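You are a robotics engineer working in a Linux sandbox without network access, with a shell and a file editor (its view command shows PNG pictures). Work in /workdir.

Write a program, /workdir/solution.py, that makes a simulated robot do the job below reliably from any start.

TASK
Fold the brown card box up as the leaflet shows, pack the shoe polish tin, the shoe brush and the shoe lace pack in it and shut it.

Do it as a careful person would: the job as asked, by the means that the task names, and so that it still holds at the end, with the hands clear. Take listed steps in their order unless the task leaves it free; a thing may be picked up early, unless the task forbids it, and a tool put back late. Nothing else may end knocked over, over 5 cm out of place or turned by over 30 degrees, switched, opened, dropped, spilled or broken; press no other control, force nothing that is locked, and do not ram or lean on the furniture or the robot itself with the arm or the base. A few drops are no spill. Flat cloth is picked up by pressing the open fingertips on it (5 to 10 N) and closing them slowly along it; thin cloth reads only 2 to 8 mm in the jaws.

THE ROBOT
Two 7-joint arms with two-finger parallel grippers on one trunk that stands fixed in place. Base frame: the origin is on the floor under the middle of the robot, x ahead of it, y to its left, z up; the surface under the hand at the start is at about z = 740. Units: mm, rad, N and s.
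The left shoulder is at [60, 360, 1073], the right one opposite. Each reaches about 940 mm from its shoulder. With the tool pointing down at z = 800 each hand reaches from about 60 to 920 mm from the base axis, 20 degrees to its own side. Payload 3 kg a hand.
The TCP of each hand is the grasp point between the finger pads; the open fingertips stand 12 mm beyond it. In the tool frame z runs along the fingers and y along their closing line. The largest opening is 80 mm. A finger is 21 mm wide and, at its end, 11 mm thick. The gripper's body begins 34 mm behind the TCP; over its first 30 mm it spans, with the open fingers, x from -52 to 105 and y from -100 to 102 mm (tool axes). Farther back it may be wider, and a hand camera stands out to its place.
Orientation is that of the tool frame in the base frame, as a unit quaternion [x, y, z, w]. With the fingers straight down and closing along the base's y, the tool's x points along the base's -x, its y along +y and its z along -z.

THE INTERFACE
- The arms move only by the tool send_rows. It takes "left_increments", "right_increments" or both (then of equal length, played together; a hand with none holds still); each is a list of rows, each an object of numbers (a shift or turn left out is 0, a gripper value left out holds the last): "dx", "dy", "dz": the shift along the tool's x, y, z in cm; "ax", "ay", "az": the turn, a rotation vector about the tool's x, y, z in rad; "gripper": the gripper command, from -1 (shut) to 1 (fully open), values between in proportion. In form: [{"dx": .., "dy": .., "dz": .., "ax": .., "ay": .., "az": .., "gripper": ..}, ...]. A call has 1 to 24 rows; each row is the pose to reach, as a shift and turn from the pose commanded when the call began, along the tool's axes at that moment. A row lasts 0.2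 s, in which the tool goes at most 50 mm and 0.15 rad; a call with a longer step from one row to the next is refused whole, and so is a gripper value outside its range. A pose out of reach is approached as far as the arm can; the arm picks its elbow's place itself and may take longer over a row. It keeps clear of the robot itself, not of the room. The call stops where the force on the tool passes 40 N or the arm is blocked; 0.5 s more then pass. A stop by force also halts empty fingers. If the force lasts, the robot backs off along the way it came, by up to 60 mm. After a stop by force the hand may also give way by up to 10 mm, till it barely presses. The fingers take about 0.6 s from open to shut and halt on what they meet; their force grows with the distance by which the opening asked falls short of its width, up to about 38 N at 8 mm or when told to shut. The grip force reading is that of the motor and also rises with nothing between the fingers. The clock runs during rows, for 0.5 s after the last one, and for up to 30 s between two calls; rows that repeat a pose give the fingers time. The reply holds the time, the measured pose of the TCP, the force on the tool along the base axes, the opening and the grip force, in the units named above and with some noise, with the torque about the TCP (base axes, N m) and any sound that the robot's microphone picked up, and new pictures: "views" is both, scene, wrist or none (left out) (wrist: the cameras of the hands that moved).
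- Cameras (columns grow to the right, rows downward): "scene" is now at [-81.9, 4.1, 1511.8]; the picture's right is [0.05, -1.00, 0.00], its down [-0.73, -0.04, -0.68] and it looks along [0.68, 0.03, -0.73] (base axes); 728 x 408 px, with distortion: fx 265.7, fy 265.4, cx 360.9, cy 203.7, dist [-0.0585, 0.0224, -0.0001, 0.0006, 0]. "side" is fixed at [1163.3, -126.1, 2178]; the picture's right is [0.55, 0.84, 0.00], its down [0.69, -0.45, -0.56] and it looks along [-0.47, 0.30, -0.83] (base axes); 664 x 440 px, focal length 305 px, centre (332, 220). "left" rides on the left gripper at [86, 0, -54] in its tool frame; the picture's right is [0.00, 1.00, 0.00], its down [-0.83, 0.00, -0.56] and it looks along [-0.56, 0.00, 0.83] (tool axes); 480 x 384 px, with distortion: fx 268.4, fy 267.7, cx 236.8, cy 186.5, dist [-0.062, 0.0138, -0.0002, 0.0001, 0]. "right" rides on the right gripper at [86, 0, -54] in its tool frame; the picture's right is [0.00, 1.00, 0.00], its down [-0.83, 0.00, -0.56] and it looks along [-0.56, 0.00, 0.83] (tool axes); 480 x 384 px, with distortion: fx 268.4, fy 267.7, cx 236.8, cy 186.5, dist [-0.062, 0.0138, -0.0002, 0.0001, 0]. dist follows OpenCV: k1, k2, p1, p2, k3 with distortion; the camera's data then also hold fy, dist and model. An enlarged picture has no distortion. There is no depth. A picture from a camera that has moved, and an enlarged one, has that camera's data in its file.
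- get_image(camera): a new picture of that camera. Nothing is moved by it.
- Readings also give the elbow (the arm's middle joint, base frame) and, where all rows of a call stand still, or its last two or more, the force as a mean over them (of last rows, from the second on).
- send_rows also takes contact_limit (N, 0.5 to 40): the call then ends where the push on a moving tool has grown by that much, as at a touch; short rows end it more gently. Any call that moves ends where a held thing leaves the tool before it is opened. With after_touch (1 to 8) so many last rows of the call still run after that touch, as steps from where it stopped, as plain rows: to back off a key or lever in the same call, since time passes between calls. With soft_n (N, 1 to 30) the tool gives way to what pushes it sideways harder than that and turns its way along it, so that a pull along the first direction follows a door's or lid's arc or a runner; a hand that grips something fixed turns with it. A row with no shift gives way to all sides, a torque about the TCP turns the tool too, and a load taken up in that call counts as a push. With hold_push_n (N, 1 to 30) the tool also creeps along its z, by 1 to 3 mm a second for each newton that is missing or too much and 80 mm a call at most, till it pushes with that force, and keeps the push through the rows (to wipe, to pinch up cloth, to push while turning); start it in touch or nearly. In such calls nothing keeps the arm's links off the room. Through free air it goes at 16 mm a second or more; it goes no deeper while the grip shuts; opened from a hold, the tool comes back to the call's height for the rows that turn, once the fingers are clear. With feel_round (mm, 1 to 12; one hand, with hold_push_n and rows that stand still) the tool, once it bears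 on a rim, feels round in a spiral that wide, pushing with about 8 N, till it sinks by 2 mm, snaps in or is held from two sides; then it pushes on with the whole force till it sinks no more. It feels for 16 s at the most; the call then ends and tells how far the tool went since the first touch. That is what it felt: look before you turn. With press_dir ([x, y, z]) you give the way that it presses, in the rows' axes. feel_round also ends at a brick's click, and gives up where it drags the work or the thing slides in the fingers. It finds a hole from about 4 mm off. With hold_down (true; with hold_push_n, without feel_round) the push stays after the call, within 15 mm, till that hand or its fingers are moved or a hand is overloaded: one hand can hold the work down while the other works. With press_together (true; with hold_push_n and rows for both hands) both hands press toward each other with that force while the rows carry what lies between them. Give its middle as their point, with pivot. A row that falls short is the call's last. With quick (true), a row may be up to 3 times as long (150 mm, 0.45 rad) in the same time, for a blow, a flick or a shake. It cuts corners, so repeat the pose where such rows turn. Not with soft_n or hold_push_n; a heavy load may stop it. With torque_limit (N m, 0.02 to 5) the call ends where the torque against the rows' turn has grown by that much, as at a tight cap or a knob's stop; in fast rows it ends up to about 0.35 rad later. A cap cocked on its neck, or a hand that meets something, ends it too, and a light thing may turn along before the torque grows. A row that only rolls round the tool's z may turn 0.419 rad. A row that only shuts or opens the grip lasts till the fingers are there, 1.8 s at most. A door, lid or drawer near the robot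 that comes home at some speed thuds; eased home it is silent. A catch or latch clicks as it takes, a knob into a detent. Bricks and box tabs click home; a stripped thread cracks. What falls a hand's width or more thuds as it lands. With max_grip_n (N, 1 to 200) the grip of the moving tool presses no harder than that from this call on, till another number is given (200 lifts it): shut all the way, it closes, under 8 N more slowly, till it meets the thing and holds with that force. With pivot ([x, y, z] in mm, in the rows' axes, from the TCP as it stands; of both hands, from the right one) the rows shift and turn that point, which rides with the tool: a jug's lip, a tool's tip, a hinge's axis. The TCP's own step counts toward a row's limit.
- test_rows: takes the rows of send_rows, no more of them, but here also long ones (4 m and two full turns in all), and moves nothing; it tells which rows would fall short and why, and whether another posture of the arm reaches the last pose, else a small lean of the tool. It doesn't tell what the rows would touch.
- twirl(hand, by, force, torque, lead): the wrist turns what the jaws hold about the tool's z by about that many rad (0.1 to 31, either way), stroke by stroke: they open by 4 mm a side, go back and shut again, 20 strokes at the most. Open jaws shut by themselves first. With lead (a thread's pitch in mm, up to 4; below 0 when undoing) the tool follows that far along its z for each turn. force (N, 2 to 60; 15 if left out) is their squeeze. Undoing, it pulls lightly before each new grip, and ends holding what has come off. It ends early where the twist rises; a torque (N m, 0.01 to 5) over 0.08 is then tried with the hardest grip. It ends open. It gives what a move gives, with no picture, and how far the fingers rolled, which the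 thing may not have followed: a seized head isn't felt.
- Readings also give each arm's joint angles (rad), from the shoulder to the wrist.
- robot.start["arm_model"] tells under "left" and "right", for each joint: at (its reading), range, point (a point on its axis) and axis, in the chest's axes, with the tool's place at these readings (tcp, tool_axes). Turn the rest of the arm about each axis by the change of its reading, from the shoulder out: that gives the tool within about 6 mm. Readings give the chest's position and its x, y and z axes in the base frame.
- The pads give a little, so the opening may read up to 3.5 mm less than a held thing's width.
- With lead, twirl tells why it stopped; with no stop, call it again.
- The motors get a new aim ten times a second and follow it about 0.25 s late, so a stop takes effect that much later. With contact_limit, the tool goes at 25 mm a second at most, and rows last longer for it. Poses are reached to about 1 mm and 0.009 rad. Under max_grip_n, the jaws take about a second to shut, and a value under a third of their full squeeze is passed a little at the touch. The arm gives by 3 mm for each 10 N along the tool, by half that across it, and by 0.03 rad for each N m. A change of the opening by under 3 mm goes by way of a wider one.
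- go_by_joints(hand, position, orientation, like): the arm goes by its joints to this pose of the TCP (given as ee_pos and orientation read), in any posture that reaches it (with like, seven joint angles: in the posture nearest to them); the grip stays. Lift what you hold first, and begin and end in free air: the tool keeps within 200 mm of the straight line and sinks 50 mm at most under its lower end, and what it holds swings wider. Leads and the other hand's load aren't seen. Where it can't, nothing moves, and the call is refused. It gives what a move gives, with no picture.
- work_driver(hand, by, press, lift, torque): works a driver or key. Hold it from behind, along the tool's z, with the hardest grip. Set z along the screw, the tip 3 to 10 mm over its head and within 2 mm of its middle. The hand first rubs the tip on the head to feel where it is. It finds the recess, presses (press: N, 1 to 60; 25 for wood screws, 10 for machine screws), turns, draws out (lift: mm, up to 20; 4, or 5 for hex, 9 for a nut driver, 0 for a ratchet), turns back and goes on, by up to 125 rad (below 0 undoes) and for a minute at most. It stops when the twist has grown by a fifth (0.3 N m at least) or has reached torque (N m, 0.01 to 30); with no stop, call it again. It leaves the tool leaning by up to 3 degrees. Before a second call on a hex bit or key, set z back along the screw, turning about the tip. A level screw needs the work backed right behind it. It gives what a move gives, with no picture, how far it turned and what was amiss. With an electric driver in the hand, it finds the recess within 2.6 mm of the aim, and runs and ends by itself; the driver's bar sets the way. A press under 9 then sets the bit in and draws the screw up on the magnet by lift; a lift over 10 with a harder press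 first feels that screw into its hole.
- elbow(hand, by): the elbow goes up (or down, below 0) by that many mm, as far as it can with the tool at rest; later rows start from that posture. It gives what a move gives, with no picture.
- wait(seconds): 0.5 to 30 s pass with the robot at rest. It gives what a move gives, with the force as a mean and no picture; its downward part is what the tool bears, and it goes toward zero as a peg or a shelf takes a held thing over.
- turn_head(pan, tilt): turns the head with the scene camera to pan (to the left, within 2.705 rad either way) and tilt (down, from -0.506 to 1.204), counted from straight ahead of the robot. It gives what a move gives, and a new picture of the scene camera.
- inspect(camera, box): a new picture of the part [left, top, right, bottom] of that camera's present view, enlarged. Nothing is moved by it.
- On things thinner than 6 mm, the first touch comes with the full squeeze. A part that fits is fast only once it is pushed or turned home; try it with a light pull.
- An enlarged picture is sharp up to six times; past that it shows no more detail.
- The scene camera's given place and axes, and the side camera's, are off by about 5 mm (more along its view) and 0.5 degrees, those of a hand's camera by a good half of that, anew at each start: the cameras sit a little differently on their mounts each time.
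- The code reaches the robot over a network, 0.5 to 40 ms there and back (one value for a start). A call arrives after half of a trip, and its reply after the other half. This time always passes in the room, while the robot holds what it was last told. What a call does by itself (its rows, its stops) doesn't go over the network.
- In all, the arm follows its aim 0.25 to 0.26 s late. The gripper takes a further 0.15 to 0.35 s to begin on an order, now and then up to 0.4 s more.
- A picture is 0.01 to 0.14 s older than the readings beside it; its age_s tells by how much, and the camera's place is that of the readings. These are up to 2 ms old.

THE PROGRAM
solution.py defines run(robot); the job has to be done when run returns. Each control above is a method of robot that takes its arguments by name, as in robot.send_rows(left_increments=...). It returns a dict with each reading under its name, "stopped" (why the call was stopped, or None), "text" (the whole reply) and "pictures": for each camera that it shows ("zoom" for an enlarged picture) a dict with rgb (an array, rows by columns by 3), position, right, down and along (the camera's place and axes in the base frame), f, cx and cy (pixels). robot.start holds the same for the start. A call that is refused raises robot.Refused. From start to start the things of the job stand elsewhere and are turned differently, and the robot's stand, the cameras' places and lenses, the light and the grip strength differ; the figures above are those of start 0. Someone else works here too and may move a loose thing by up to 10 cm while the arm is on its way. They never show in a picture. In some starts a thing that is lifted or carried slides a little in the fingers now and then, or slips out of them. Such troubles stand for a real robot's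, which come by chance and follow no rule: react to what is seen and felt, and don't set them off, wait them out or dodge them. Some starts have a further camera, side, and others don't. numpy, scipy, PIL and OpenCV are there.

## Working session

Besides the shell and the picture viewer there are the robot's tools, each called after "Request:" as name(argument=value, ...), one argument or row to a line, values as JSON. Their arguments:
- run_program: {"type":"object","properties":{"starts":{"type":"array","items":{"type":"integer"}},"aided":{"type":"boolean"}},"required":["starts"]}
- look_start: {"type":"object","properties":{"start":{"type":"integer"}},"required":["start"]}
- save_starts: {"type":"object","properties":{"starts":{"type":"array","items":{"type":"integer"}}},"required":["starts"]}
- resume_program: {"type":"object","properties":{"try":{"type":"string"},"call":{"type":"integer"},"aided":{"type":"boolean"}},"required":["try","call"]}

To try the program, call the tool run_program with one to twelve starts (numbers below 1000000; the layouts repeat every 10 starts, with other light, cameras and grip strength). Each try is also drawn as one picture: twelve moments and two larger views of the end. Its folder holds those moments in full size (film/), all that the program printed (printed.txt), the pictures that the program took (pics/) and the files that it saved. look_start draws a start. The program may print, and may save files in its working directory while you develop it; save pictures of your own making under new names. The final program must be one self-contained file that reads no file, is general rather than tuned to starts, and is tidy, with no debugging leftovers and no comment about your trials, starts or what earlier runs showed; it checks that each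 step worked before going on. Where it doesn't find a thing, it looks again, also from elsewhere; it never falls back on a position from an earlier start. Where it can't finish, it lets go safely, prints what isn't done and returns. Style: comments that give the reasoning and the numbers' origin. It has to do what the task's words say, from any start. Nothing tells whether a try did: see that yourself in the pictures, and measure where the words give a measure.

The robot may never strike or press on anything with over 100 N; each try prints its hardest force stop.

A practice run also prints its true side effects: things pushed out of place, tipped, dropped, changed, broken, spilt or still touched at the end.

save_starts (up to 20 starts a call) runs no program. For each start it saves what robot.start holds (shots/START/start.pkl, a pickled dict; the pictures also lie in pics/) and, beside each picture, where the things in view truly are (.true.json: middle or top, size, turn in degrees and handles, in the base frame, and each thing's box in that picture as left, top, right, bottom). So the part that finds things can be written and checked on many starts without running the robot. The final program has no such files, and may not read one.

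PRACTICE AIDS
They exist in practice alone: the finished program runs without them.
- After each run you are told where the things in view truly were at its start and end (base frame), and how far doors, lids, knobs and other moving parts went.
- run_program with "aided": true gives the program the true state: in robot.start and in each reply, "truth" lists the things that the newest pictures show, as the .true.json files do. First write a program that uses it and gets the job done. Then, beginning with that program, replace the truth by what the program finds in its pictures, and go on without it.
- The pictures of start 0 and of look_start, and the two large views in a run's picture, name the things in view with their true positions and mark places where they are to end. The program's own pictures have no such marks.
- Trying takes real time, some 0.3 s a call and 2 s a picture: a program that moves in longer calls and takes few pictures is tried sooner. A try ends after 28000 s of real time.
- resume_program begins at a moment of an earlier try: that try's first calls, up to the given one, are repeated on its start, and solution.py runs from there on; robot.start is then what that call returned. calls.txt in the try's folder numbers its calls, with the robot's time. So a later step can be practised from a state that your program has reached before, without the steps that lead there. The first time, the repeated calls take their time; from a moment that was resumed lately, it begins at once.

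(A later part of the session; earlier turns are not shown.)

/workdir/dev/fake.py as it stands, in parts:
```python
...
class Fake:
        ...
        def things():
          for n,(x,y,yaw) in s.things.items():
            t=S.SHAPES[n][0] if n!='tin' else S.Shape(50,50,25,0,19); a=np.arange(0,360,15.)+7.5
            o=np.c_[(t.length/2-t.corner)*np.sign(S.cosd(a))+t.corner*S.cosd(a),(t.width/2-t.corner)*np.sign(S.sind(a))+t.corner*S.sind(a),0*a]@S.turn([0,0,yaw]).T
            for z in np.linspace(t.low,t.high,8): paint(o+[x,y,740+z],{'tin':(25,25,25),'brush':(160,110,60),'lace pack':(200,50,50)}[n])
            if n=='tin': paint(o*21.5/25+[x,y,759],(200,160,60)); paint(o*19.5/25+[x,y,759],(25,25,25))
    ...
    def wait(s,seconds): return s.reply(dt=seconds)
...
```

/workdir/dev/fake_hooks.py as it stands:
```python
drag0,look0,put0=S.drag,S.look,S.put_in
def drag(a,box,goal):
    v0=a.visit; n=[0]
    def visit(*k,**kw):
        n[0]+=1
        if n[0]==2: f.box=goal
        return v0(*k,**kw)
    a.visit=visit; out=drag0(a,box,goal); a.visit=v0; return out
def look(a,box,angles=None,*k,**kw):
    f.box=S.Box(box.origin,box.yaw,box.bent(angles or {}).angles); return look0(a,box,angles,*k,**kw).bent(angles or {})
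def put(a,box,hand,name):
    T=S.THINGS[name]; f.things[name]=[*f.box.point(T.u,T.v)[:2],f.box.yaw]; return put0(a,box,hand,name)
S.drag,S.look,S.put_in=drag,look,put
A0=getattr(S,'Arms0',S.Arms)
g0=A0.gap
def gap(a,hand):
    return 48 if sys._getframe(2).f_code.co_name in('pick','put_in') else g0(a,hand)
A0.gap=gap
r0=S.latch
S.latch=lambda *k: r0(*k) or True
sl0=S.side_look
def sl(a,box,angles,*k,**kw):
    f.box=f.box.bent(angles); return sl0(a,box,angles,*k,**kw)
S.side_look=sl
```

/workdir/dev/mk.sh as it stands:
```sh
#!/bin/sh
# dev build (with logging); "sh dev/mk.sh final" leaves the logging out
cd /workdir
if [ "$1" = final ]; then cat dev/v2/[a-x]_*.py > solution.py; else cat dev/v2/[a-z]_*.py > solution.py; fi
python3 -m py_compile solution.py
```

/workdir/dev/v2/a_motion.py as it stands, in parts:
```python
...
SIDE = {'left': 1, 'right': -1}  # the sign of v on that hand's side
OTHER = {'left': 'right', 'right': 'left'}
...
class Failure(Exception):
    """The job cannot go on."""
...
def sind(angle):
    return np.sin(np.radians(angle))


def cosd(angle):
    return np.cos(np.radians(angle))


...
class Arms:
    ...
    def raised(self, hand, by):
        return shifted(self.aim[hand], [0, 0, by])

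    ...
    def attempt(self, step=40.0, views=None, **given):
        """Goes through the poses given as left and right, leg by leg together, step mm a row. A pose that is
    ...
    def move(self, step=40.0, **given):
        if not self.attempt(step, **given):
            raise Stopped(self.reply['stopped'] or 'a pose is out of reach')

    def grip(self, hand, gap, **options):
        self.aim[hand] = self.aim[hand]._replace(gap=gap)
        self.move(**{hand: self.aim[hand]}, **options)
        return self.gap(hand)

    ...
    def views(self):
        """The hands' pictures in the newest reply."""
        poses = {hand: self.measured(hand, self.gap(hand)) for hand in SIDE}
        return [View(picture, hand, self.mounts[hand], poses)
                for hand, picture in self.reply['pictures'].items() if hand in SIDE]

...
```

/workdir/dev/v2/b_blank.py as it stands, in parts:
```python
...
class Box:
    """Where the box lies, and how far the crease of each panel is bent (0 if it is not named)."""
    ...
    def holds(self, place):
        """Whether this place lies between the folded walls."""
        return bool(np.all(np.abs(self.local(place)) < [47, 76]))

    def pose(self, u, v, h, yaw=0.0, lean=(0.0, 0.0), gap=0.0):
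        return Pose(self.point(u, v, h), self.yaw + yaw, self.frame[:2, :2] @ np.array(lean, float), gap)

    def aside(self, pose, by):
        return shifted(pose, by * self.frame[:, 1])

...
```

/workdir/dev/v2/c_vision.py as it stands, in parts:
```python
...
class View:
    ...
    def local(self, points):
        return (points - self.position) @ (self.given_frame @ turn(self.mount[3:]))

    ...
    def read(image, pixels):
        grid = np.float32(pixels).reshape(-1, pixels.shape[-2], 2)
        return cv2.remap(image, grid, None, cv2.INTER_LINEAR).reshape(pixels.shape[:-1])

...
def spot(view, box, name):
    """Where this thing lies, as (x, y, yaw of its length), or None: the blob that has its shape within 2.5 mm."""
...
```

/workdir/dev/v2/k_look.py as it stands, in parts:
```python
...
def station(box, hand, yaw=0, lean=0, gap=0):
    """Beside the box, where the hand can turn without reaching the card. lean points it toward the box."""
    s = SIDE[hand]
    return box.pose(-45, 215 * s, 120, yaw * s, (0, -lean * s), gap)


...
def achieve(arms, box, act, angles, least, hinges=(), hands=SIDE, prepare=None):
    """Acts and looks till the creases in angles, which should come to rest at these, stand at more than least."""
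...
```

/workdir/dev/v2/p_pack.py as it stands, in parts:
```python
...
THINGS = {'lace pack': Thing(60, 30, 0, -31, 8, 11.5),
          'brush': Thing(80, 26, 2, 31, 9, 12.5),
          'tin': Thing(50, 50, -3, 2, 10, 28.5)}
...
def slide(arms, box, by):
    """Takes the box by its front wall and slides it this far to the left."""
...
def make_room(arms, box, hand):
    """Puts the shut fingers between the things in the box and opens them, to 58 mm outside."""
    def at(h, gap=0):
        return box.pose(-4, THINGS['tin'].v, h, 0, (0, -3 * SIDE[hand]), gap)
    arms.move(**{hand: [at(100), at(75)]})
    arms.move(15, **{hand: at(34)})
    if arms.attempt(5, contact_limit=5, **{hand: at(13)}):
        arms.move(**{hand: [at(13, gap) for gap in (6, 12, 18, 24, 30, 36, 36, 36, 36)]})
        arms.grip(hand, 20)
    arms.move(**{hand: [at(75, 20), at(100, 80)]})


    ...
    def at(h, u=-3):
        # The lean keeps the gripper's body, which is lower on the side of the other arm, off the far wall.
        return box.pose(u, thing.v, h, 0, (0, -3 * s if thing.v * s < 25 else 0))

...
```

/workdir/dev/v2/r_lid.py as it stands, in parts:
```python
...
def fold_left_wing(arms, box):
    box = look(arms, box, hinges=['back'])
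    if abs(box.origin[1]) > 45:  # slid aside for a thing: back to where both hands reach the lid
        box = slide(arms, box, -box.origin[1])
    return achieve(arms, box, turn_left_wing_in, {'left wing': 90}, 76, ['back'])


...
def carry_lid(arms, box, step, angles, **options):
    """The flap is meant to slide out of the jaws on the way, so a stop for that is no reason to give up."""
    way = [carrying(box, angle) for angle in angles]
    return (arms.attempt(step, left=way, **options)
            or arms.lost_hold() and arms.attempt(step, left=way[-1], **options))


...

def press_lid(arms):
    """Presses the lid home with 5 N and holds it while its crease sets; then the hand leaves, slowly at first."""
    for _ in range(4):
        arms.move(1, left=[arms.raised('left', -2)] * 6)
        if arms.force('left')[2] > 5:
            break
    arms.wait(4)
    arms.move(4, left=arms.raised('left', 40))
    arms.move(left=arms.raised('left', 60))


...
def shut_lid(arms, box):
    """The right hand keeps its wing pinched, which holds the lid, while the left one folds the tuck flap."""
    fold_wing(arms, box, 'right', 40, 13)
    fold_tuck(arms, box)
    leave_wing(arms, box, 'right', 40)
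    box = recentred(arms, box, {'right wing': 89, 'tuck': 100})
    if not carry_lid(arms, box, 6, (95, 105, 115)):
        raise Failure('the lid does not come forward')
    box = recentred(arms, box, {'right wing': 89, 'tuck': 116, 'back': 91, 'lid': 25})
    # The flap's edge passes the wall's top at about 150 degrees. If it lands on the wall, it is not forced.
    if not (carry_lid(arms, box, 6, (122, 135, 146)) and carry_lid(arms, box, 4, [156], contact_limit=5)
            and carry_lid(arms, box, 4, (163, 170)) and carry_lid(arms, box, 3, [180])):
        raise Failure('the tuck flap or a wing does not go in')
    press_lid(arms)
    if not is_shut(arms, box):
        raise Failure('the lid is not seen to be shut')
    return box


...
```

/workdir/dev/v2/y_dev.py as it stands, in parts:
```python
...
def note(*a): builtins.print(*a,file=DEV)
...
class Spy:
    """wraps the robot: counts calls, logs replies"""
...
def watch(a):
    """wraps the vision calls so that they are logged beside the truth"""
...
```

```bash
cd /workdir; python3 - <<'E'
s=open('dev/v2/p_pack.py').read()
s=s.replace('opens them, to 58 mm outside."""','opens them, which leaves 60 mm for the tin."""')
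s=s.replace('(6, 12, 18, 24, 30, 36, 36, 36, 36)','(6, 11, 16, 21, 26, 31, 31, 31, 31)')
s=s.replace('''        arms.grip(hand, 20)
    arms.move(**{hand: [at(75, 20), at(100, 80)]})''','''        arms.grip(hand, 18)
    arms.move(**{hand: [at(75, 18), at(100, 80)]})''')
s+='''

def outermost(box, name, place):
    """How far from the box's middle the thing reaches toward a side wall."""
    thing, turned = THINGS[name], 0 if name == 'tin' else place[2] - box.yaw
    return abs(box.local(place)[1]) + (thing.length * abs(sind(turned)) + thing.width * abs(cosd(turned))) / 2


def nudge(arms, box, place):
    """Draws a thing 18 mm from the side wall under the shut fingers, as near to that wall as their roots let them.
    The other hand stands against the far wall, or the box would come along."""
    u, v = box.local(place)
    hand = 'left' if v > 0 else 'right'
    s, other, u = SIDE[hand], OTHER[hand], np.clip(u, -20, 0)

    def stop(v):
        return box.pose(u, -v * s, 28, -90 * s, (0, 63 * s), 30)
    arms.move(**{hand: [station(box, hand), box.pose(u, 50 * s, 100), box.pose(u, 50 * s, 60)],
                 other: [station(box, other), station(box, other, 90, 40), stop(150)]})
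    arms.move(10, **{other: stop(89)})
    arms.attempt(5, contact_limit=4, **{hand: box.pose(u, 50 * s, 14)})
    pressed = arms.raised(hand, -1.5)
    arms.attempt(3, **{hand: [pressed, box.aside(pressed, -18 * s)]})
    arms.move(20, **{hand: arms.raised(hand, 75), other: stop(170)})


def clear_sides(arms, box):
    """The wings come down 70 mm from the middle. A thing that has slipped farther out would be in their way."""
    for _ in range(4):
        box = look(arms, box, hinges=['back'])
        seen = [(name, spot(view, box, name)) for view in arms.views() for name in THINGS]
        far = [place for name, place in seen
               if place is not None and box.holds(place) and outermost(box, name, place) > 69]
        if not far:
            break
        nudge(arms, box, far[0])
    else:
        box = look(arms, box)
    if abs(box.origin[1]) > 45:  # slid aside for a thing: back to where both hands reach the lid
        box = slide(arms, box, -box.origin[1])
    return box
'''
open('dev/v2/p_pack.py','w').write(s)
s=open('dev/v2/r_lid.py').read()
s=s.replace('''    box = look(arms, box, hinges=['back'])
    if abs(box.origin[1]) > 45:  # slid aside for a thing: back to where both hands reach the lid
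        box = slide(arms, box, -box.origin[1])
    return achieve(arms, box, turn_left_wing_in,''','''    return achieve(arms, clear_sides(arms, box), turn_left_wing_in,''')
old=s[s.index("    # The flap's edge passes"):s.index("    press_lid(arms)\n")]
s=s.replace(old,'''    # The flap's edge passes the wall's top at about 150 degrees. If it lands on the wall, it is not forced.
    if not (carry_lid(arms, box, 6, (122, 135, 146)) and carry_lid(arms, box, 4, [156], contact_limit=5)):
        raise Failure('the tuck flap does not go in behind the front wall')
    if carry_lid(arms, box, 4, (163, 170), contact_limit=12):
        carry_lid(arms, box, 3, [180], contact_limit=12)
''')
open('dev/v2/r_lid.py','w').write(s)
E
cat > dev/v2/z_run.py <<'E'

run0=run
Arms0=Arms
def Arms(robot):
    a=Arms0(robot); watch(a); return a
def drop(what,v,h):
    put0=put_in; done=[]
    def put(arms,box,hand,name):
        if name!=what or done: return put0(arms,box,hand,name)
        done.append(1); s=SIDE[hand]; note('FORCED DROP',what,v)
        arms.attempt(25,**{hand:[arms.raised(hand,34),box.pose(-8,205*s,43),box.pose(-8,205*s,85),box.pose(-3,v,85),box.pose(-3,v,h)]})
        arms.grip(hand,THINGS[name].width+4); arms.move(20,max_grip_n=200,**{hand:arms.raised(hand,100-h)})
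    globals()['put_in']=put
def weak_latch(side):
    l0=latch; done=[]
    def l(arms,box,hand):
        if hand!=side or done: return l0(arms,box,hand)
        done.append(1); note('FORCED NO LATCH',side); arms.grip(hand,0,max_grip_n=3); arms.wait(10)
        arms.grip(hand, 40, max_grip_n=200)
        arms.move(**{hand: [box.pose(-7, 79 * SIDE[hand], 75, gap=40), box.pose(-75, 180 * SIDE[hand], 90, gap=40)]})
        return False
    globals()['latch']=l
def run(robot):
    x,y=robot.start['left_ee_pos'][:2]; at=lambda a,b: abs(x-a)<1.5 and abs(y-b)<1.5
    if at(567,193): weak_latch('right')
    if at(490,239): drop('brush',60,64)
    if at(500,196): drop('lace pack',-125,64)
    if at(536,113): drop('tin',112,64)
    if at(664,207): drop('lace pack',-58,64); weak_latch('left')
    run0(Spy(robot,0))
E
sh dev/mk.sh; awk 'length>120{print FILENAME": "FNR}' dev/v2/[a-x]_*.py
cat > /tmp/t4.py <<'E'
import sys; sys.argv=['x','0']; sys.path.insert(0,'/workdir/dev'); import os; os.makedirs('/tmp/fake',exist_ok=True); os.chdir('/tmp/fake')
import fake, numpy as np; S=fake.S
f=fake.Fake(0); ang={'front':86,'back':84}
for h in S.SIDE: ang.update({h+' '+k:90 for k in('front ear','back ear','outer','top','inner')})
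f.box=S.Box([595,0,740],0,ang); f.things={'lace pack':[595,-58,0],'brush':[595,61,0],'tin':[592,2,0]}
a=S.Arms(S.Spy(f,0)); n0=S.nudge
def n(arms,box,place): print('nudge',box.local(place)); n0(arms,box,place); k=min(f.things,key=lambda k:abs(f.things[k][1]-place[1])); f.things[k][1]*=0.75
S.nudge=n
S.clear_sides(a,f.box); b=f.box; f.box=S.Box([595,60,740],0,ang); print(S.slide(a,b,60).origin)
E
python3 /tmp/t4.py | cut -c1-100; python3 dev/fake.py 10 2>&1 | cut -c1-100 | tail -4
```

```text
[1] t2 ['look:11', 'clear_sides:3'] 0.9s box [594.7  -0.1] y0.0 q0.89 fW=86(?) bW=83(?) LfE=90(?) Lb
[1] spot lace pack [596.5 -59.4   0. ] [  1.8 -59.3] true []
[1] spot brush [595.9  60.8   0. ] [ 1.2 60.8] true []
[1] spot tin [585.   9.   0.] [-9.7  9.1] true []
[1] spot lace pack [597.1 -57.3   0. ] [  2.4 -57.2] true []
[1] spot brush [596.   61.6   0. ] [ 1.3 61.7] true []
[1] spot tin [585.  -5.   0.] [-9.7 -4.9] true []
nudge [  1.8 -59.3]
[7] t19 ['look:11', 'clear_sides:3'] 0.8s box [594.7  -0.1] y0.0 q0.89 fW=86(?) bW=83(?) LfE=90(?) L
[7] spot lace pack [596.2 -44.6   0. ] [  1.5 -44.5] true []
[7] spot brush [595.9  60.7   0. ] [ 1.3 60.9] true []
[7] spot tin [592.   2.   0.] [-2.7  2.1] true []
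[7] spot lace pack [596.7 -42.7   0. ] [  2.1 -42.6] true []
[7] spot brush [595.7  61.8   0. ] [ 1.1 61.9] true []
[7] spot tin [585.  -5.   0.] [-9.7 -4.9] true []
nudge [ 1.3 60.9]
[13] t36 ['look:11', 'clear_sides:3'] 1.0s box [594.6  -0.1] y0.0 q0.89 fW=86(?) bW=83(?) LfE=90(?) 
[13] spot lace pack [596.2 -44.6   0. ] [  1.6 -44.5] true []
[13] spot brush [596.   45.4   0. ] [ 1.4 45.5] true []
[13] spot tin [592.   2.   0.] [-2.6  2.1] true []
[13] spot lace pack [596.6 -42.8 179. ] [  2.  -42.7] true []
[13] spot brush [595.7  46.3   0. ] [ 1.1 46.4] true []
[13] spot tin [585.  -5.   0.] [-9.6 -4.9] true []
[20] t50 ['look:11', 'slide:6'] 0.2s box [594.7  60. ] y0.0 q0.87 fW=86(?) bW=84(?) LfE=90(?) LbE=90
[594.7  60.  740. ]
[303] t631 ['side_look:2', 'is_shut:4'] 1.7s box [585.1  19.1] y-0.4 q0.56 fW=86(?) bW=90(?) Lid=86(
[306] t639 ['side_look:2', 'is_shut:7'] 1.4s box [584.9  19.6] y-0.2 q0.56 fW=86(?) bW=90(?) Lid=86(
Stopped: the lid is not seen to be shut. Not done: fold in the right wing and the tuck flap, and shu
calls 308 pictures 46 time 643.7999999999997
```

Request:
run_program(
  starts=[10,12,14,15,17,18,19],
  aided=true,
)

```text
start 10: the program ran to its end; ended at 400 s after 157 calls; force stops 2, the hardest at 49 N; side effects: none; picture: runs/062_start10/film.png
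truly, at the start (base frame, mm): brown card box middle [659.0, 35.0, 741.0], turned -127.0 degrees; shoe polish tin middle [605.0, 292.0, 749.0], turned -121.0 degrees; brown card box inside top [662.0, 33.0, 742.0], turned -127.0 degrees; shoe brush middle [641.0, -268.0, 751.0], turned -54.0 degrees; shoe lace pack middle [736.0, -251.0, 749.0], turned -92.0 degrees; brown card box left front ear middle [660.0, 158.0, 741.0], turned to -0.0 degrees (shut 90.0, open 0.0); brown card box front wall middle [600.0, 80.0, 741.0], turned to 0.0 degrees (shut 90.0, open 0.0); brown card box right inner wall middle [561.0, -95.0, 741.0], turned to -0.0 degrees (shut 90.0, open 0.0); brown card box right wall top middle [578.0, -73.0, 741.0], turned to -0.0 degrees (shut 90.0, open 0.0); brown card box left outer wall middle [723.0, 121.0, 741.0], turned to -0.0 degrees (shut 90.0, open 0.0); brown card box left wall top middle [740.0, 144.0, 741.0], turned to -0.0 degrees (shut 90.0, open 0.0); brown card box right outer wall middle [595.0, -50.0, 741.0], turned to -0.0 degrees (shut 90.0, open 0.0); brown card box left inner wall middle [757.0, 166.0, 741.0], turned to -0.0 degrees (shut 90.0, open 0.0); brown card box right front ear middle [541.0, -1.0, 741.0], turned to -0.0 degrees (shut 90.0, open 0.0); brown card box right back ear middle [658.0, -88.0, 741.0], turned to 0.0 degrees (shut 90.0, open 0.0); brown card box left back ear middle [777.0, 71.0, 741.0], turned to 0.0 degrees (shut 90.0, open 0.0)
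truly, at the end (base frame, mm): brown card box middle [598.0, 21.0, 741.0], turned -89.0 degrees; shoe polish tin middle [605.0, 292.0, 749.0], turned -121.0 degrees; brown card box inside top [602.0, 21.0, 742.0], turned -89.0 degrees; shoe brush middle [641.0, -268.0, 751.0], turned -54.0 degrees; shoe lace pack middle [736.0, -251.0, 749.0], turned -92.0 degrees; brown card box left front ear middle [565.0, 99.0, 768.0], turned to 89.5 degrees (shut 90.0, open 0.0); brown card box left lid wing middle [660.0, 114.0, 840.0], turned to -1.1 degrees (shut 90.0, open 0.0); brown card box left back ear middle [628.0, 101.0, 768.0], turned to 85.5 degrees (shut 90.0, open 0.0); brown card box front wall middle [546.0, 20.0, 766.0], turned to 81.1 degrees (shut 90.0, open 0.0); brown card box left outer wall middle [596.0, 128.0, 741.0], turned to 0.4 degrees (shut 90.0, open 0.0); brown card box left wall top middle [596.0, 156.0, 741.0], turned to 0.0 degrees (shut 90.0, open 0.0); brown card box lid middle [661.0, 22.0, 839.0], turned to 0.2 degrees (shut 90.0, open 0.0); brown card box left inner wall middle [595.0, 184.0, 742.0], turned to 0.2 degrees (shut 90.0, open 0.0); brown card box tuck flap middle [672.0, 22.0, 909.0], turned to -0.0 degrees (shut 90.0, open 0.0); brown card box back wall middle [651.0, 22.0, 767.0], turned to 81.4 degrees (shut 90.0, open 0.0); brown card box right front ear middle [568.0, -59.0, 768.0], turned to 88.3 degrees (shut 90.0, open 0.0)
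truly, parts that move: brown card box left front ear turns from 90 (shut) to 0 (open) degrees: -0 at the start, -2.9 to 157.4 on the way, 89.5 at the end; brown card box front wall turns from 90 (shut) to 0 (open) degrees: 0 at the start, 0 to 138.8 on the way, 81.1 at the end; brown card box right inner wall turns from 90 (shut) to 0 (open) degrees: -0 at the start, -3.3 to 109.4 on the way, 6.9 at the end; brown card box right wall top turns from 90 (shut) to 0 (open) degrees: -0 at the start, -0.4 to 108.3 on the way, 71.6 at the end; brown card box left outer wall turns from 90 (shut) to 0 (open) degrees: -0 at the start, -2 to 8 on the way, 0.4 at the end; brown card box left wall top turns from 90 (shut) to 0 (open) degrees: -0 at the start, -0.2 to -0 on the way, 0 at the end; brown card box right outer wall turns from 90 (shut) to 0 (open) degrees: -0 at the start, -1.7 to 90.9 on the way, 62.9 at the end; brown card box left inner wall turns from 90 (shut) to 0 (open) degrees: -0 at the start, -0 to 0.2 on the way, 0.2 at the end
Stopped: the tab of the right wall does not click in. Not done: raise and roll in the side walls; pack the lace pack; pack the brush; pack the tin; fold in the left wing; fold in the right wing and the tuck flap, and shut the lid.

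start 12: the program ran to its end; ended at 621 s after 263 calls; force stops 0; side effects: none; picture: runs/062_start12/film.png
truly, at the start (base frame, mm): brown card box middle [638.0, 65.0, 741.0], turned -61.0 degrees; shoe polish tin middle [667.0, 319.0, 749.0], turned -68.0 degrees; brown card box inside top [642.0, 67.0, 742.0], turned -61.0 degrees; shoe brush middle [610.0, -318.0, 751.0], turned -91.0 degrees; shoe lace pack middle [732.0, -312.0, 749.0], turned -77.0 degrees; brown card box left inner wall middle [558.0, 207.0, 741.0], turned to -0.0 degrees (shut 90.0, open 0.0); brown card box left wall top middle [572.0, 183.0, 741.0], turned to -0.0 degrees (shut 90.0, open 0.0); brown card box left outer wall middle [586.0, 158.0, 741.0], turned to -0.0 degrees (shut 90.0, open 0.0); brown card box left front ear middle [526.0, 116.0, 741.0], turned to -0.0 degrees (shut 90.0, open 0.0); brown card box left back ear middle [653.0, 187.0, 741.0], turned to 0.0 degrees (shut 90.0, open 0.0); brown card box right front ear middle [623.0, -57.0, 741.0], turned to -0.0 degrees (shut 90.0, open 0.0); brown card box front wall middle [574.0, 29.0, 741.0], turned to 0.0 degrees (shut 90.0, open 0.0); brown card box right inner wall middle [718.0, -77.0, 741.0], turned to -0.0 degrees (shut 90.0, open 0.0); brown card box left lid wing middle [723.0, 218.0, 741.0], turned to 0.0 degrees (shut 90.0, open 0.0); brown card box right wall top middle [705.0, -53.0, 741.0], turned to -0.0 degrees (shut 90.0, open 0.0); brown card box back wall middle [703.0, 102.0, 741.0], turned to -0.0 degrees (shut 90.0, open 0.0)
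truly, at the end (base frame, mm): brown card box middle [587.0, -3.0, 741.0], turned -89.0 degrees; shoe polish tin middle [582.0, -2.0, 751.0], turned -70.0 degrees; brown card box inside top [591.0, -3.0, 742.0], turned -89.0 degrees; shoe brush middle [586.0, 44.0, 753.0], turned -179.0 degrees; shoe lace pack middle [583.0, -45.0, 751.0], turned -179.0 degrees; brown card box left wall top middle [586.0, 76.0, 793.0], turned to 89.9 degrees (shut 90.0, open 0.0); brown card box right wall top middle [589.0, -82.0, 793.0], turned to 86.8 degrees (shut 90.0, open 0.0); brown card box left back ear middle [613.0, 76.0, 765.0], turned to 89.4 degrees (shut 90.0, open 0.0); brown card box right back ear middle [616.0, -81.0, 765.0], turned to 89.4 degrees (shut 90.0, open 0.0); brown card box left outer wall middle [586.0, 78.0, 767.0], turned to 89.5 degrees (shut 90.0, open 0.0); brown card box right outer wall middle [589.0, -84.0, 767.0], turned to 89.5 degrees (shut 90.0, open 0.0); brown card box left inner wall middle [586.0, 73.0, 768.0], turned to 89.3 degrees (shut 90.0, open 0.0); brown card box left lid wing middle [586.0, 70.0, 772.0], turned to 88.8 degrees (shut 90.0, open 0.0); brown card box right inner wall middle [589.0, -79.0, 768.0], turned to 92.4 degrees (shut 90.0, open 0.0); brown card box right lid wing middle [588.0, -76.0, 772.0], turned to 88.8 degrees (shut 90.0, open 0.0); brown card box left front ear middle [557.0, 75.0, 767.0], turned to 89.4 degrees (shut 90.0, open 0.0)
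truly, parts that move: brown card box left inner wall turns from 90 (shut) to 0 (open) degrees: -0 at the start, -0 to 106 on the way, 89.3 at the end; brown card box left wall top turns from 90 (shut) to 0 (open) degrees: -0 at the start, -0.4 to 92.6 on the way, 89.9 at the end; brown card box left outer wall turns from 90 (shut) to 0 (open) degrees: -0 at the start, -2.4 to 90.6 on the way, 89.5 at the end; brown card box left front ear turns from 90 (shut) to 0 (open) degrees: -0 at the start, -3.7 to 156.8 on the way, 89.4 at the end; brown card box left back ear turns from 90 (shut) to 0 (open) degrees: 0 at the start, -4.3 to 152.3 on the way, 89.4 at the end; brown card box right front ear turns from 90 (shut) to 0 (open) degrees: -0 at the start, -3.7 to 155.5 on the way, 89.4 at the end; brown card box front wall turns from 90 (shut) to 0 (open) degrees: 0 at the start, 0 to 139.3 on the way, 85.9 at the end; brown card box right inner wall turns from 90 (shut) to 0 (open) degrees: -0 at the start, -0 to 114.5 on the way, 92.4 at the end
Stopped: the lid is not seen to be shut. Not done: fold in the right wing and the tuck flap, and shut the lid.

start 14: the program ran to its end; ended at 673 s after 295 calls; force stops 0; side effects: none; picture: runs/062_start14/film.png
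truly, at the start (base frame, mm): brown card box middle [645.0, 62.0, 741.0], turned -66.0 degrees; shoe polish tin middle [640.0, 306.0, 749.0], turned -111.0 degrees; brown card box inside top [649.0, 63.0, 742.0], turned -66.0 degrees; shoe brush middle [627.0, -278.0, 751.0], turned -88.0 degrees; shoe lace pack middle [725.0, -288.0, 749.0], turned -90.0 degrees; brown card box left inner wall middle [580.0, 211.0, 741.0], turned to -0.0 degrees (shut 90.0, open 0.0); brown card box left front ear middle [538.0, 123.0, 741.0], turned to -0.0 degrees (shut 90.0, open 0.0); brown card box left wall top middle [591.0, 186.0, 741.0], turned to -0.0 degrees (shut 90.0, open 0.0); brown card box left outer wall middle [602.0, 160.0, 741.0], turned to -0.0 degrees (shut 90.0, open 0.0); brown card box left back ear middle [672.0, 182.0, 741.0], turned to 0.0 degrees (shut 90.0, open 0.0); brown card box front wall middle [577.0, 32.0, 741.0], turned to 0.0 degrees (shut 90.0, open 0.0); brown card box back wall middle [713.0, 91.0, 741.0], turned to -0.0 degrees (shut 90.0, open 0.0); brown card box left lid wing middle [745.0, 205.0, 741.0], turned to 0.0 degrees (shut 90.0, open 0.0); brown card box right front ear middle [618.0, -58.0, 741.0], turned to -0.0 degrees (shut 90.0, open 0.0); brown card box lid middle [780.0, 121.0, 741.0], turned to -0.0 degrees (shut 90.0, open 0.0); brown card box right inner wall middle [710.0, -88.0, 741.0], turned to -0.0 degrees (shut 90.0, open 0.0)
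truly, at the end (base frame, mm): brown card box middle [590.0, 6.0, 741.0], turned -96.0 degrees; shoe polish tin middle [586.0, 8.0, 751.0], turned -108.0 degrees; brown card box inside top [594.0, 6.0, 742.0], turned -96.0 degrees; shoe brush middle [597.0, 54.0, 753.0], turned 173.0 degrees; shoe lace pack middle [581.0, -35.0, 751.0], turned 173.0 degrees; brown card box right wall top middle [582.0, -72.0, 793.0], turned to 87.1 degrees (shut 90.0, open 0.0); brown card box right back ear middle [609.0, -75.0, 765.0], turned to 89.4 degrees (shut 90.0, open 0.0); brown card box right outer wall middle [582.0, -74.0, 767.0], turned to 89.5 degrees (shut 90.0, open 0.0); brown card box right inner wall middle [583.0, -69.0, 768.0], turned to 92.1 degrees (shut 90.0, open 0.0); brown card box right lid wing middle [582.0, -66.0, 772.0], turned to 88.8 degrees (shut 90.0, open 0.0); brown card box right front ear middle [553.0, -69.0, 767.0], turned to 89.4 degrees (shut 90.0, open 0.0); brown card box left wall top middle [598.0, 85.0, 793.0], turned to 90.0 degrees (shut 90.0, open 0.0); brown card box left outer wall middle [598.0, 87.0, 767.0], turned to 89.5 degrees (shut 90.0, open 0.0); brown card box left front ear middle [569.0, 87.0, 767.0], turned to 89.4 degrees (shut 90.0, open 0.0); brown card box left lid wing middle [597.0, 78.0, 772.0], turned to 90.2 degrees (shut 90.0, open 0.0); brown card box left inner wall middle [598.0, 82.0, 768.0], turned to 89.2 degrees (shut 90.0, open 0.0)
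truly, parts that move: brown card box left inner wall turns from 90 (shut) to 0 (open) degrees: -0 at the start, -0 to 107.5 on the way, 89.2 at the end; brown card box left front ear turns from 90 (shut) to 0 (open) degrees: -0 at the start, -2.4 to 156.4 on the way, 89.4 at the end; brown card box left wall top turns from 90 (shut) to 0 (open) degrees: -0 at the start, -0.5 to 92.2 on the way, 90 at the end; brown card box left outer wall turns from 90 (shut) to 0 (open) degrees: -0 at the start, -1.9 to 90.6 on the way, 89.5 at the end; brown card box left back ear turns from 90 (shut) to 0 (open) degrees: 0 at the start, -4.2 to 153.3 on the way, 89.3 at the end; brown card box front wall turns from 90 (shut) to 0 (open) degrees: 0 at the start, 0 to 138.5 on the way, 85.8 at the end; brown card box back wall turns from 90 (shut) to 0 (open) degrees: -0 at the start, -0 to 91.5 on the way, 91.5 at the end; brown card box left lid wing turns from 90 (shut) to 0 (open) degrees: 0 at the start, -1.5 to 163.4 on the way, 90.2 at the end
The box is folded, packed and shut.

start 15: the program ran to its end; ended at 645 s after 282 calls; force stops 0; side effects: none; picture: runs/062_start15/film.png
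truly, at the start (base frame, mm): brown card box middle [631.0, -54.0, 741.0], turned -103.0 degrees; shoe polish tin middle [666.0, 297.0, 749.0], turned -101.0 degrees; brown card box inside top [635.0, -55.0, 742.0], turned -103.0 degrees; shoe brush middle [619.0, -309.0, 751.0], turned -75.0 degrees; shoe lace pack middle [727.0, -329.0, 749.0], turned -82.0 degrees; brown card box right inner wall middle [594.0, -212.0, 741.0], turned to -0.0 degrees (shut 90.0, open 0.0); brown card box right wall top middle [600.0, -185.0, 741.0], turned to -0.0 degrees (shut 90.0, open 0.0); brown card box right front ear middle [537.0, -134.0, 741.0], turned to -0.0 degrees (shut 90.0, open 0.0); brown card box right outer wall middle [606.0, -158.0, 741.0], turned to -0.0 degrees (shut 90.0, open 0.0); brown card box right back ear middle [679.0, -167.0, 741.0], turned to 0.0 degrees (shut 90.0, open 0.0); brown card box front wall middle [559.0, -37.0, 741.0], turned to 0.0 degrees (shut 90.0, open 0.0); brown card box left front ear middle [583.0, 59.0, 741.0], turned to -0.0 degrees (shut 90.0, open 0.0); brown card box left wall top middle [662.0, 78.0, 741.0], turned to -0.0 degrees (shut 90.0, open 0.0); brown card box left inner wall middle [668.0, 105.0, 741.0], turned to -0.0 degrees (shut 90.0, open 0.0); brown card box left outer wall middle [655.0, 50.0, 741.0], turned to -0.0 degrees (shut 90.0, open 0.0); brown card box right lid wing middle [755.0, -177.0, 741.0], turned to 0.0 degrees (shut 90.0, open 0.0)
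truly, at the end (base frame, mm): brown card box middle [602.0, 3.0, 741.0], turned -91.0 degrees; shoe polish tin middle [600.0, 5.0, 751.0], turned -101.0 degrees; brown card box inside top [606.0, 3.0, 742.0], turned -91.0 degrees; shoe brush middle [605.0, 47.0, 753.0], turned 179.0 degrees; shoe lace pack middle [599.0, -38.0, 751.0], turned 179.0 degrees; brown card box left wall top middle [604.0, 82.0, 793.0], turned to 90.5 degrees (shut 90.0, open 0.0); brown card box left back ear middle [631.0, 81.0, 765.0], turned to 89.4 degrees (shut 90.0, open 0.0); brown card box right wall top middle [601.0, -76.0, 793.0], turned to 87.3 degrees (shut 90.0, open 0.0); brown card box right back ear middle [628.0, -76.0, 765.0], turned to 89.4 degrees (shut 90.0, open 0.0); brown card box left outer wall middle [604.0, 84.0, 767.0], turned to 89.5 degrees (shut 90.0, open 0.0); brown card box left lid wing middle [603.0, 76.0, 772.0], turned to 89.0 degrees (shut 90.0, open 0.0); brown card box left inner wall middle [603.0, 79.0, 768.0], turned to 88.7 degrees (shut 90.0, open 0.0); brown card box right outer wall middle [601.0, -78.0, 767.0], turned to 89.5 degrees (shut 90.0, open 0.0); brown card box right inner wall middle [601.0, -73.0, 768.0], turned to 91.9 degrees (shut 90.0, open 0.0); brown card box right lid wing middle [601.0, -70.0, 772.0], turned to 88.8 degrees (shut 90.0, open 0.0); brown card box left front ear middle [574.0, 82.0, 767.0], turned to 89.4 degrees (shut 90.0, open 0.0)
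truly, parts that move: brown card box right inner wall turns from 90 (shut) to 0 (open) degrees: -0 at the start, -0 to 108.1 on the way, 91.9 at the end; brown card box right wall top turns from 90 (shut) to 0 (open) degrees: -0 at the start, -0.4 to 87.8 on the way, 87.3 at the end; brown card box right front ear turns from 90 (shut) to 0 (open) degrees: -0 at the start, -3.1 to 155.8 on the way, 89.4 at the end; brown card box right outer wall turns from 90 (shut) to 0 (open) degrees: -0 at the start, -1.8 to 90.9 on the way, 89.5 at the end; brown card box right back ear turns from 90 (shut) to 0 (open) degrees: 0 at the start, -1.1 to 154.2 on the way, 89.4 at the end; brown card box front wall turns from 90 (shut) to 0 (open) degrees: 0 at the start, 0 to 139 on the way, 85.7 at the end; brown card box left front ear turns from 90 (shut) to 0 (open) degrees: -0 at the start, -3.1 to 156 on the way, 89.4 at the end; brown card box left wall top turns from 90 (shut) to 0 (open) degrees: -0 at the start, -0.5 to 92.2 on the way, 90.5 at the end
The box is folded, packed and shut.

start 17: the program ran to its end; ended at 448 s after 183 calls; force stops 2, the hardest at 47 N; side effects: none; picture: runs/062_start17/film.png
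truly, at the start (base frame, mm): brown card box middle [633.0, -49.0, 741.0], turned -105.0 degrees; shoe polish tin middle [669.0, 330.0, 749.0], turned -91.0 degrees; brown card box inside top [637.0, -50.0, 742.0], turned -105.0 degrees; shoe brush middle [623.0, -312.0, 751.0], turned -101.0 degrees; shoe lace pack middle [736.0, -328.0, 749.0], turned -91.0 degrees; brown card box right inner wall middle [592.0, -206.0, 741.0], turned to -0.0 degrees (shut 90.0, open 0.0); brown card box right wall top middle [599.0, -180.0, 741.0], turned to -0.0 degrees (shut 90.0, open 0.0); brown card box right outer wall middle [606.0, -152.0, 741.0], turned to -0.0 degrees (shut 90.0, open 0.0); brown card box right back ear middle [679.0, -163.0, 741.0], turned to 0.0 degrees (shut 90.0, open 0.0); brown card box right front ear middle [538.0, -126.0, 741.0], turned to -0.0 degrees (shut 90.0, open 0.0); brown card box left inner wall middle [674.0, 109.0, 741.0], turned to -0.0 degrees (shut 90.0, open 0.0); brown card box right lid wing middle [754.0, -175.0, 741.0], turned to 0.0 degrees (shut 90.0, open 0.0); brown card box left wall top middle [667.0, 82.0, 741.0], turned to -0.0 degrees (shut 90.0, open 0.0); brown card box left outer wall middle [660.0, 55.0, 741.0], turned to -0.0 degrees (shut 90.0, open 0.0); brown card box left front ear middle [588.0, 66.0, 741.0], turned to -0.0 degrees (shut 90.0, open 0.0); brown card box back wall middle [705.0, -67.0, 741.0], turned to -0.0 degrees (shut 90.0, open 0.0)
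truly, at the end (base frame, mm): brown card box middle [595.0, 5.0, 741.0], turned -89.0 degrees; shoe polish tin middle [669.0, 330.0, 749.0], turned -91.0 degrees; brown card box inside top [599.0, 5.0, 742.0], turned -89.0 degrees; shoe brush middle [623.0, -312.0, 751.0], turned -101.0 degrees; shoe lace pack middle [736.0, -328.0, 749.0], turned -91.0 degrees; brown card box right wall top middle [596.0, -74.0, 793.0], turned to 86.0 degrees (shut 90.0, open 0.0); brown card box right front ear middle [567.0, -74.0, 767.0], turned to 89.4 degrees (shut 90.0, open 0.0); brown card box right inner wall middle [596.0, -71.0, 768.0], turned to 93.1 degrees (shut 90.0, open 0.0); brown card box right outer wall middle [596.0, -76.0, 767.0], turned to 89.4 degrees (shut 90.0, open 0.0); brown card box right lid wing middle [655.0, -86.0, 841.0], turned to 1.3 degrees (shut 90.0, open 0.0); brown card box right back ear middle [627.0, -73.0, 767.0], turned to 89.3 degrees (shut 90.0, open 0.0); brown card box front wall middle [544.0, 4.0, 767.0], turned to 85.9 degrees (shut 90.0, open 0.0); brown card box lid middle [654.0, 6.0, 840.0], turned to -0.3 degrees (shut 90.0, open 0.0); brown card box tuck flap middle [661.0, 6.0, 910.0], turned to -0.0 degrees (shut 90.0, open 0.0); brown card box back wall middle [646.0, 6.0, 767.0], turned to 84.1 degrees (shut 90.0, open 0.0); brown card box left front ear middle [564.0, 83.0, 767.0], turned to 88.5 degrees (shut 90.0, open 0.0)
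truly, parts that move: brown card box right inner wall turns from 90 (shut) to 0 (open) degrees: -0 at the start, -0 to 115 on the way, 93.1 at the end; brown card box right wall top turns from 90 (shut) to 0 (open) degrees: -0 at the start, -0.4 to 87.9 on the way, 86 at the end; brown card box right outer wall turns from 90 (shut) to 0 (open) degrees: -0 at the start, -2 to 91 on the way, 89.4 at the end; brown card box right back ear turns from 90 (shut) to 0 (open) degrees: 0 at the start, -1.2 to 153.5 on the way, 89.3 at the end; brown card box right front ear turns from 90 (shut) to 0 (open) degrees: -0 at the start, -2.9 to 156.6 on the way, 89.4 at the end; brown card box left inner wall turns from 90 (shut) to 0 (open) degrees: -0 at the start, -0 to 108.9 on the way, 6.8 at the end; brown card box right lid wing turns from 90 (shut) to 0 (open) degrees: 0 at the start, 0 to 10 on the way, 1.3 at the end; brown card box left wall top turns from 90 (shut) to 0 (open) degrees: -0 at the start, -0.4 to 105.7 on the way, 68.8 at the end
Stopped: the tab of the left wall does not click in. Not done: raise and roll in the side walls; pack the lace pack; pack the brush; pack the tin; fold in the left wing; fold in the right wing and the tuck flap, and shut the lid.

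start 18: the program ran to its end; ended at 627 s after 260 calls; force stops 0; side effects: none; picture: runs/062_start18/film.png
truly, at the start (base frame, mm): brown card box middle [655.0, -27.0, 741.0], turned -118.0 degrees; shoe polish tin middle [656.0, 278.0, 749.0], turned -76.0 degrees; brown card box inside top [658.0, -29.0, 742.0], turned -118.0 degrees; shoe brush middle [648.0, -281.0, 751.0], turned -78.0 degrees; shoe lace pack middle [722.0, -268.0, 749.0], turned -69.0 degrees; brown card box right inner wall middle [578.0, -171.0, 741.0], turned to -0.0 degrees (shut 90.0, open 0.0); brown card box left front ear middle [638.0, 95.0, 741.0], turned to -0.0 degrees (shut 90.0, open 0.0); brown card box right wall top middle [591.0, -146.0, 741.0], turned to -0.0 degrees (shut 90.0, open 0.0); brown card box right back ear middle [672.0, -149.0, 741.0], turned to 0.0 degrees (shut 90.0, open 0.0); brown card box front wall middle [589.0, 8.0, 741.0], turned to 0.0 degrees (shut 90.0, open 0.0); brown card box right outer wall middle [604.0, -121.0, 741.0], turned to -0.0 degrees (shut 90.0, open 0.0); brown card box right lid wing middle [743.0, -178.0, 741.0], turned to 0.0 degrees (shut 90.0, open 0.0); brown card box left outer wall middle [705.0, 67.0, 741.0], turned to -0.0 degrees (shut 90.0, open 0.0); brown card box left wall top middle [719.0, 92.0, 741.0], turned to -0.0 degrees (shut 90.0, open 0.0); brown card box right front ear middle [544.0, -80.0, 741.0], turned to -0.0 degrees (shut 90.0, open 0.0); brown card box left inner wall middle [732.0, 117.0, 741.0], turned to -0.0 degrees (shut 90.0, open 0.0)
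truly, at the end (base frame, mm): brown card box middle [585.0, 4.0, 741.0], turned -89.0 degrees; shoe polish tin middle [591.0, 7.0, 751.0], turned -77.0 degrees; brown card box inside top [589.0, 4.0, 742.0], turned -89.0 degrees; shoe brush middle [591.0, 48.0, 753.0], turned -179.0 degrees; shoe lace pack middle [588.0, -38.0, 751.0], turned -179.0 degrees; brown card box right lid wing middle [646.0, -87.0, 841.0], turned to 1.3 degrees (shut 90.0, open 0.0); brown card box left lid wing middle [625.0, 76.0, 843.0], turned to 93.5 degrees (shut 90.0, open 0.0); brown card box tuck flap middle [653.0, 5.0, 909.0], turned to 0.7 degrees (shut 90.0, open 0.0); brown card box left wall top middle [584.0, 83.0, 793.0], turned to 89.4 degrees (shut 90.0, open 0.0); brown card box right wall top middle [586.0, -75.0, 793.0], turned to 86.5 degrees (shut 90.0, open 0.0); brown card box left outer wall middle [584.0, 85.0, 767.0], turned to 89.4 degrees (shut 90.0, open 0.0); brown card box left front ear middle [554.0, 82.0, 767.0], turned to 89.4 degrees (shut 90.0, open 0.0); brown card box left inner wall middle [584.0, 80.0, 768.0], turned to 89.8 degrees (shut 90.0, open 0.0); brown card box right outer wall middle [586.0, -77.0, 767.0], turned to 89.4 degrees (shut 90.0, open 0.0); brown card box right front ear middle [556.0, -75.0, 767.0], turned to 89.4 degrees (shut 90.0, open 0.0); brown card box right inner wall middle [586.0, -72.0, 768.0], turned to 92.7 degrees (shut 90.0, open 0.0)
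truly, parts that move: brown card box right inner wall turns from 90 (shut) to 0 (open) degrees: -0 at the start, -0 to 108.9 on the way, 92.7 at the end; brown card box left front ear turns from 90 (shut) to 0 (open) degrees: -0 at the start, -3.4 to 157.1 on the way, 89.4 at the end; brown card box right wall top turns from 90 (shut) to 0 (open) degrees: -0 at the start, -0.4 to 87.7 on the way, 86.5 at the end; brown card box right back ear turns from 90 (shut) to 0 (open) degrees: 0 at the start, -1.1 to 151.6 on the way, 89.3 at the end; brown card box front wall turns from 90 (shut) to 0 (open) degrees: 0 at the start, 0 to 139.2 on the way, 85.9 at the end; brown card box right outer wall turns from 90 (shut) to 0 (open) degrees: -0 at the start, -1.7 to 90.9 on the way, 89.4 at the end; brown card box right lid wing turns from 90 (shut) to 0 (open) degrees: 0 at the start, 0 to 10.6 on the way, 1.3 at the end; brown card box left outer wall turns from 90 (shut) to 0 (open) degrees: -0 at the start, -2.4 to 90.6 on the way, 89.4 at the end
Stopped: the crease of the left wing does not stay folded. Not done: fold in the left wing; fold in the right wing and the tuck flap, and shut the lid.

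start 19: the program ran to its end; ended at 611 s after 258 calls; force stops 0; side effects: none; picture: runs/062_start19/film.png
truly, at the start (base frame, mm): brown card box middle [613.0, -2.0, 741.0], turned -90.0 degrees; shoe polish tin middle [624.0, 334.0, 749.0], turned -86.0 degrees; brown card box inside top [617.0, -2.0, 742.0], turned -90.0 degrees; shoe brush middle [615.0, -334.0, 751.0], turned -88.0 degrees; shoe lace pack middle [728.0, -262.0, 749.0], turned -78.0 degrees; brown card box left front ear middle [540.0, 97.0, 741.0], turned to -0.0 degrees (shut 90.0, open 0.0); brown card box left wall top middle [613.0, 134.0, 741.0], turned to -0.0 degrees (shut 90.0, open 0.0); brown card box left inner wall middle [613.0, 161.0, 741.0], turned to -0.0 degrees (shut 90.0, open 0.0); brown card box left outer wall middle [613.0, 105.0, 741.0], turned to -0.0 degrees (shut 90.0, open 0.0); brown card box front wall middle [539.0, -2.0, 741.0], turned to 0.0 degrees (shut 90.0, open 0.0); brown card box left back ear middle [686.0, 98.0, 741.0], turned to 0.0 degrees (shut 90.0, open 0.0); brown card box back wall middle [688.0, -2.0, 741.0], turned to -0.0 degrees (shut 90.0, open 0.0); brown card box right inner wall middle [614.0, -165.0, 741.0], turned to -0.0 degrees (shut 90.0, open 0.0); brown card box right front ear middle [541.0, -101.0, 741.0], turned to -0.0 degrees (shut 90.0, open 0.0); brown card box right wall top middle [614.0, -137.0, 741.0], turned to -0.0 degrees (shut 90.0, open 0.0); brown card box left lid wing middle [762.0, 90.0, 741.0], turned to 0.0 degrees (shut 90.0, open 0.0)
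truly, at the end (base frame, mm): brown card box middle [589.0, 33.0, 741.0], turned -88.0 degrees; shoe polish tin middle [597.0, 37.0, 751.0], turned -87.0 degrees; brown card box inside top [593.0, 33.0, 742.0], turned -88.0 degrees; shoe brush middle [592.0, 85.0, 753.0], turned -178.0 degrees; shoe lace pack middle [594.0, -8.0, 751.0], turned -176.0 degrees; brown card box left wall top middle [586.0, 112.0, 793.0], turned to 89.1 degrees (shut 90.0, open 0.0); brown card box left back ear middle [613.0, 113.0, 765.0], turned to 89.4 degrees (shut 90.0, open 0.0); brown card box right wall top middle [591.0, -45.0, 793.0], turned to 86.8 degrees (shut 90.0, open 0.0); brown card box left outer wall middle [586.0, 114.0, 767.0], turned to 89.5 degrees (shut 90.0, open 0.0); brown card box right back ear middle [619.0, -44.0, 765.0], turned to 89.4 degrees (shut 90.0, open 0.0); brown card box left inner wall middle [586.0, 109.0, 768.0], turned to 90.1 degrees (shut 90.0, open 0.0); brown card box left lid wing middle [586.0, 106.0, 772.0], turned to 88.8 degrees (shut 90.0, open 0.0); brown card box right outer wall middle [592.0, -48.0, 767.0], turned to 89.5 degrees (shut 90.0, open 0.0); brown card box right inner wall middle [591.0, -43.0, 768.0], turned to 92.4 degrees (shut 90.0, open 0.0); brown card box right lid wing middle [591.0, -40.0, 772.0], turned to 88.8 degrees (shut 90.0, open 0.0); brown card box left front ear middle [556.0, 111.0, 767.0], turned to 89.4 degrees (shut 90.0, open 0.0)
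truly, parts that move: brown card box left front ear turns from 90 (shut) to 0 (open) degrees: -0 at the start, -2.3 to 157.4 on the way, 89.4 at the end; brown card box left wall top turns from 90 (shut) to 0 (open) degrees: -0 at the start, -0.2 to 91.3 on the way, 89.1 at the end; brown card box left inner wall turns from 90 (shut) to 0 (open) degrees: -0 at the start, -0 to 108.1 on the way, 90.1 at the end; brown card box left outer wall turns from 90 (shut) to 0 (open) degrees: -0 at the start, -2.3 to 90.6 on the way, 89.5 at the end; brown card box front wall turns from 90 (shut) to 0 (open) degrees: 0 at the start, 0 to 138.5 on the way, 85.7 at the end; brown card box left back ear turns from 90 (shut) to 0 (open) degrees: 0 at the start, -4.4 to 152.2 on the way, 89.4 at the end; brown card box back wall turns from 90 (shut) to 0 (open) degrees: -0 at the start, -0 to 91.5 on the way, 91.3 at the end; brown card box right inner wall turns from 90 (shut) to 0 (open) degrees: -0 at the start, -0 to 117.7 on the way, 92.4 at the end
Stopped: the lid is not seen to be shut. Not done: fold in the right wing and the tuck flap, and shut the lid.
```

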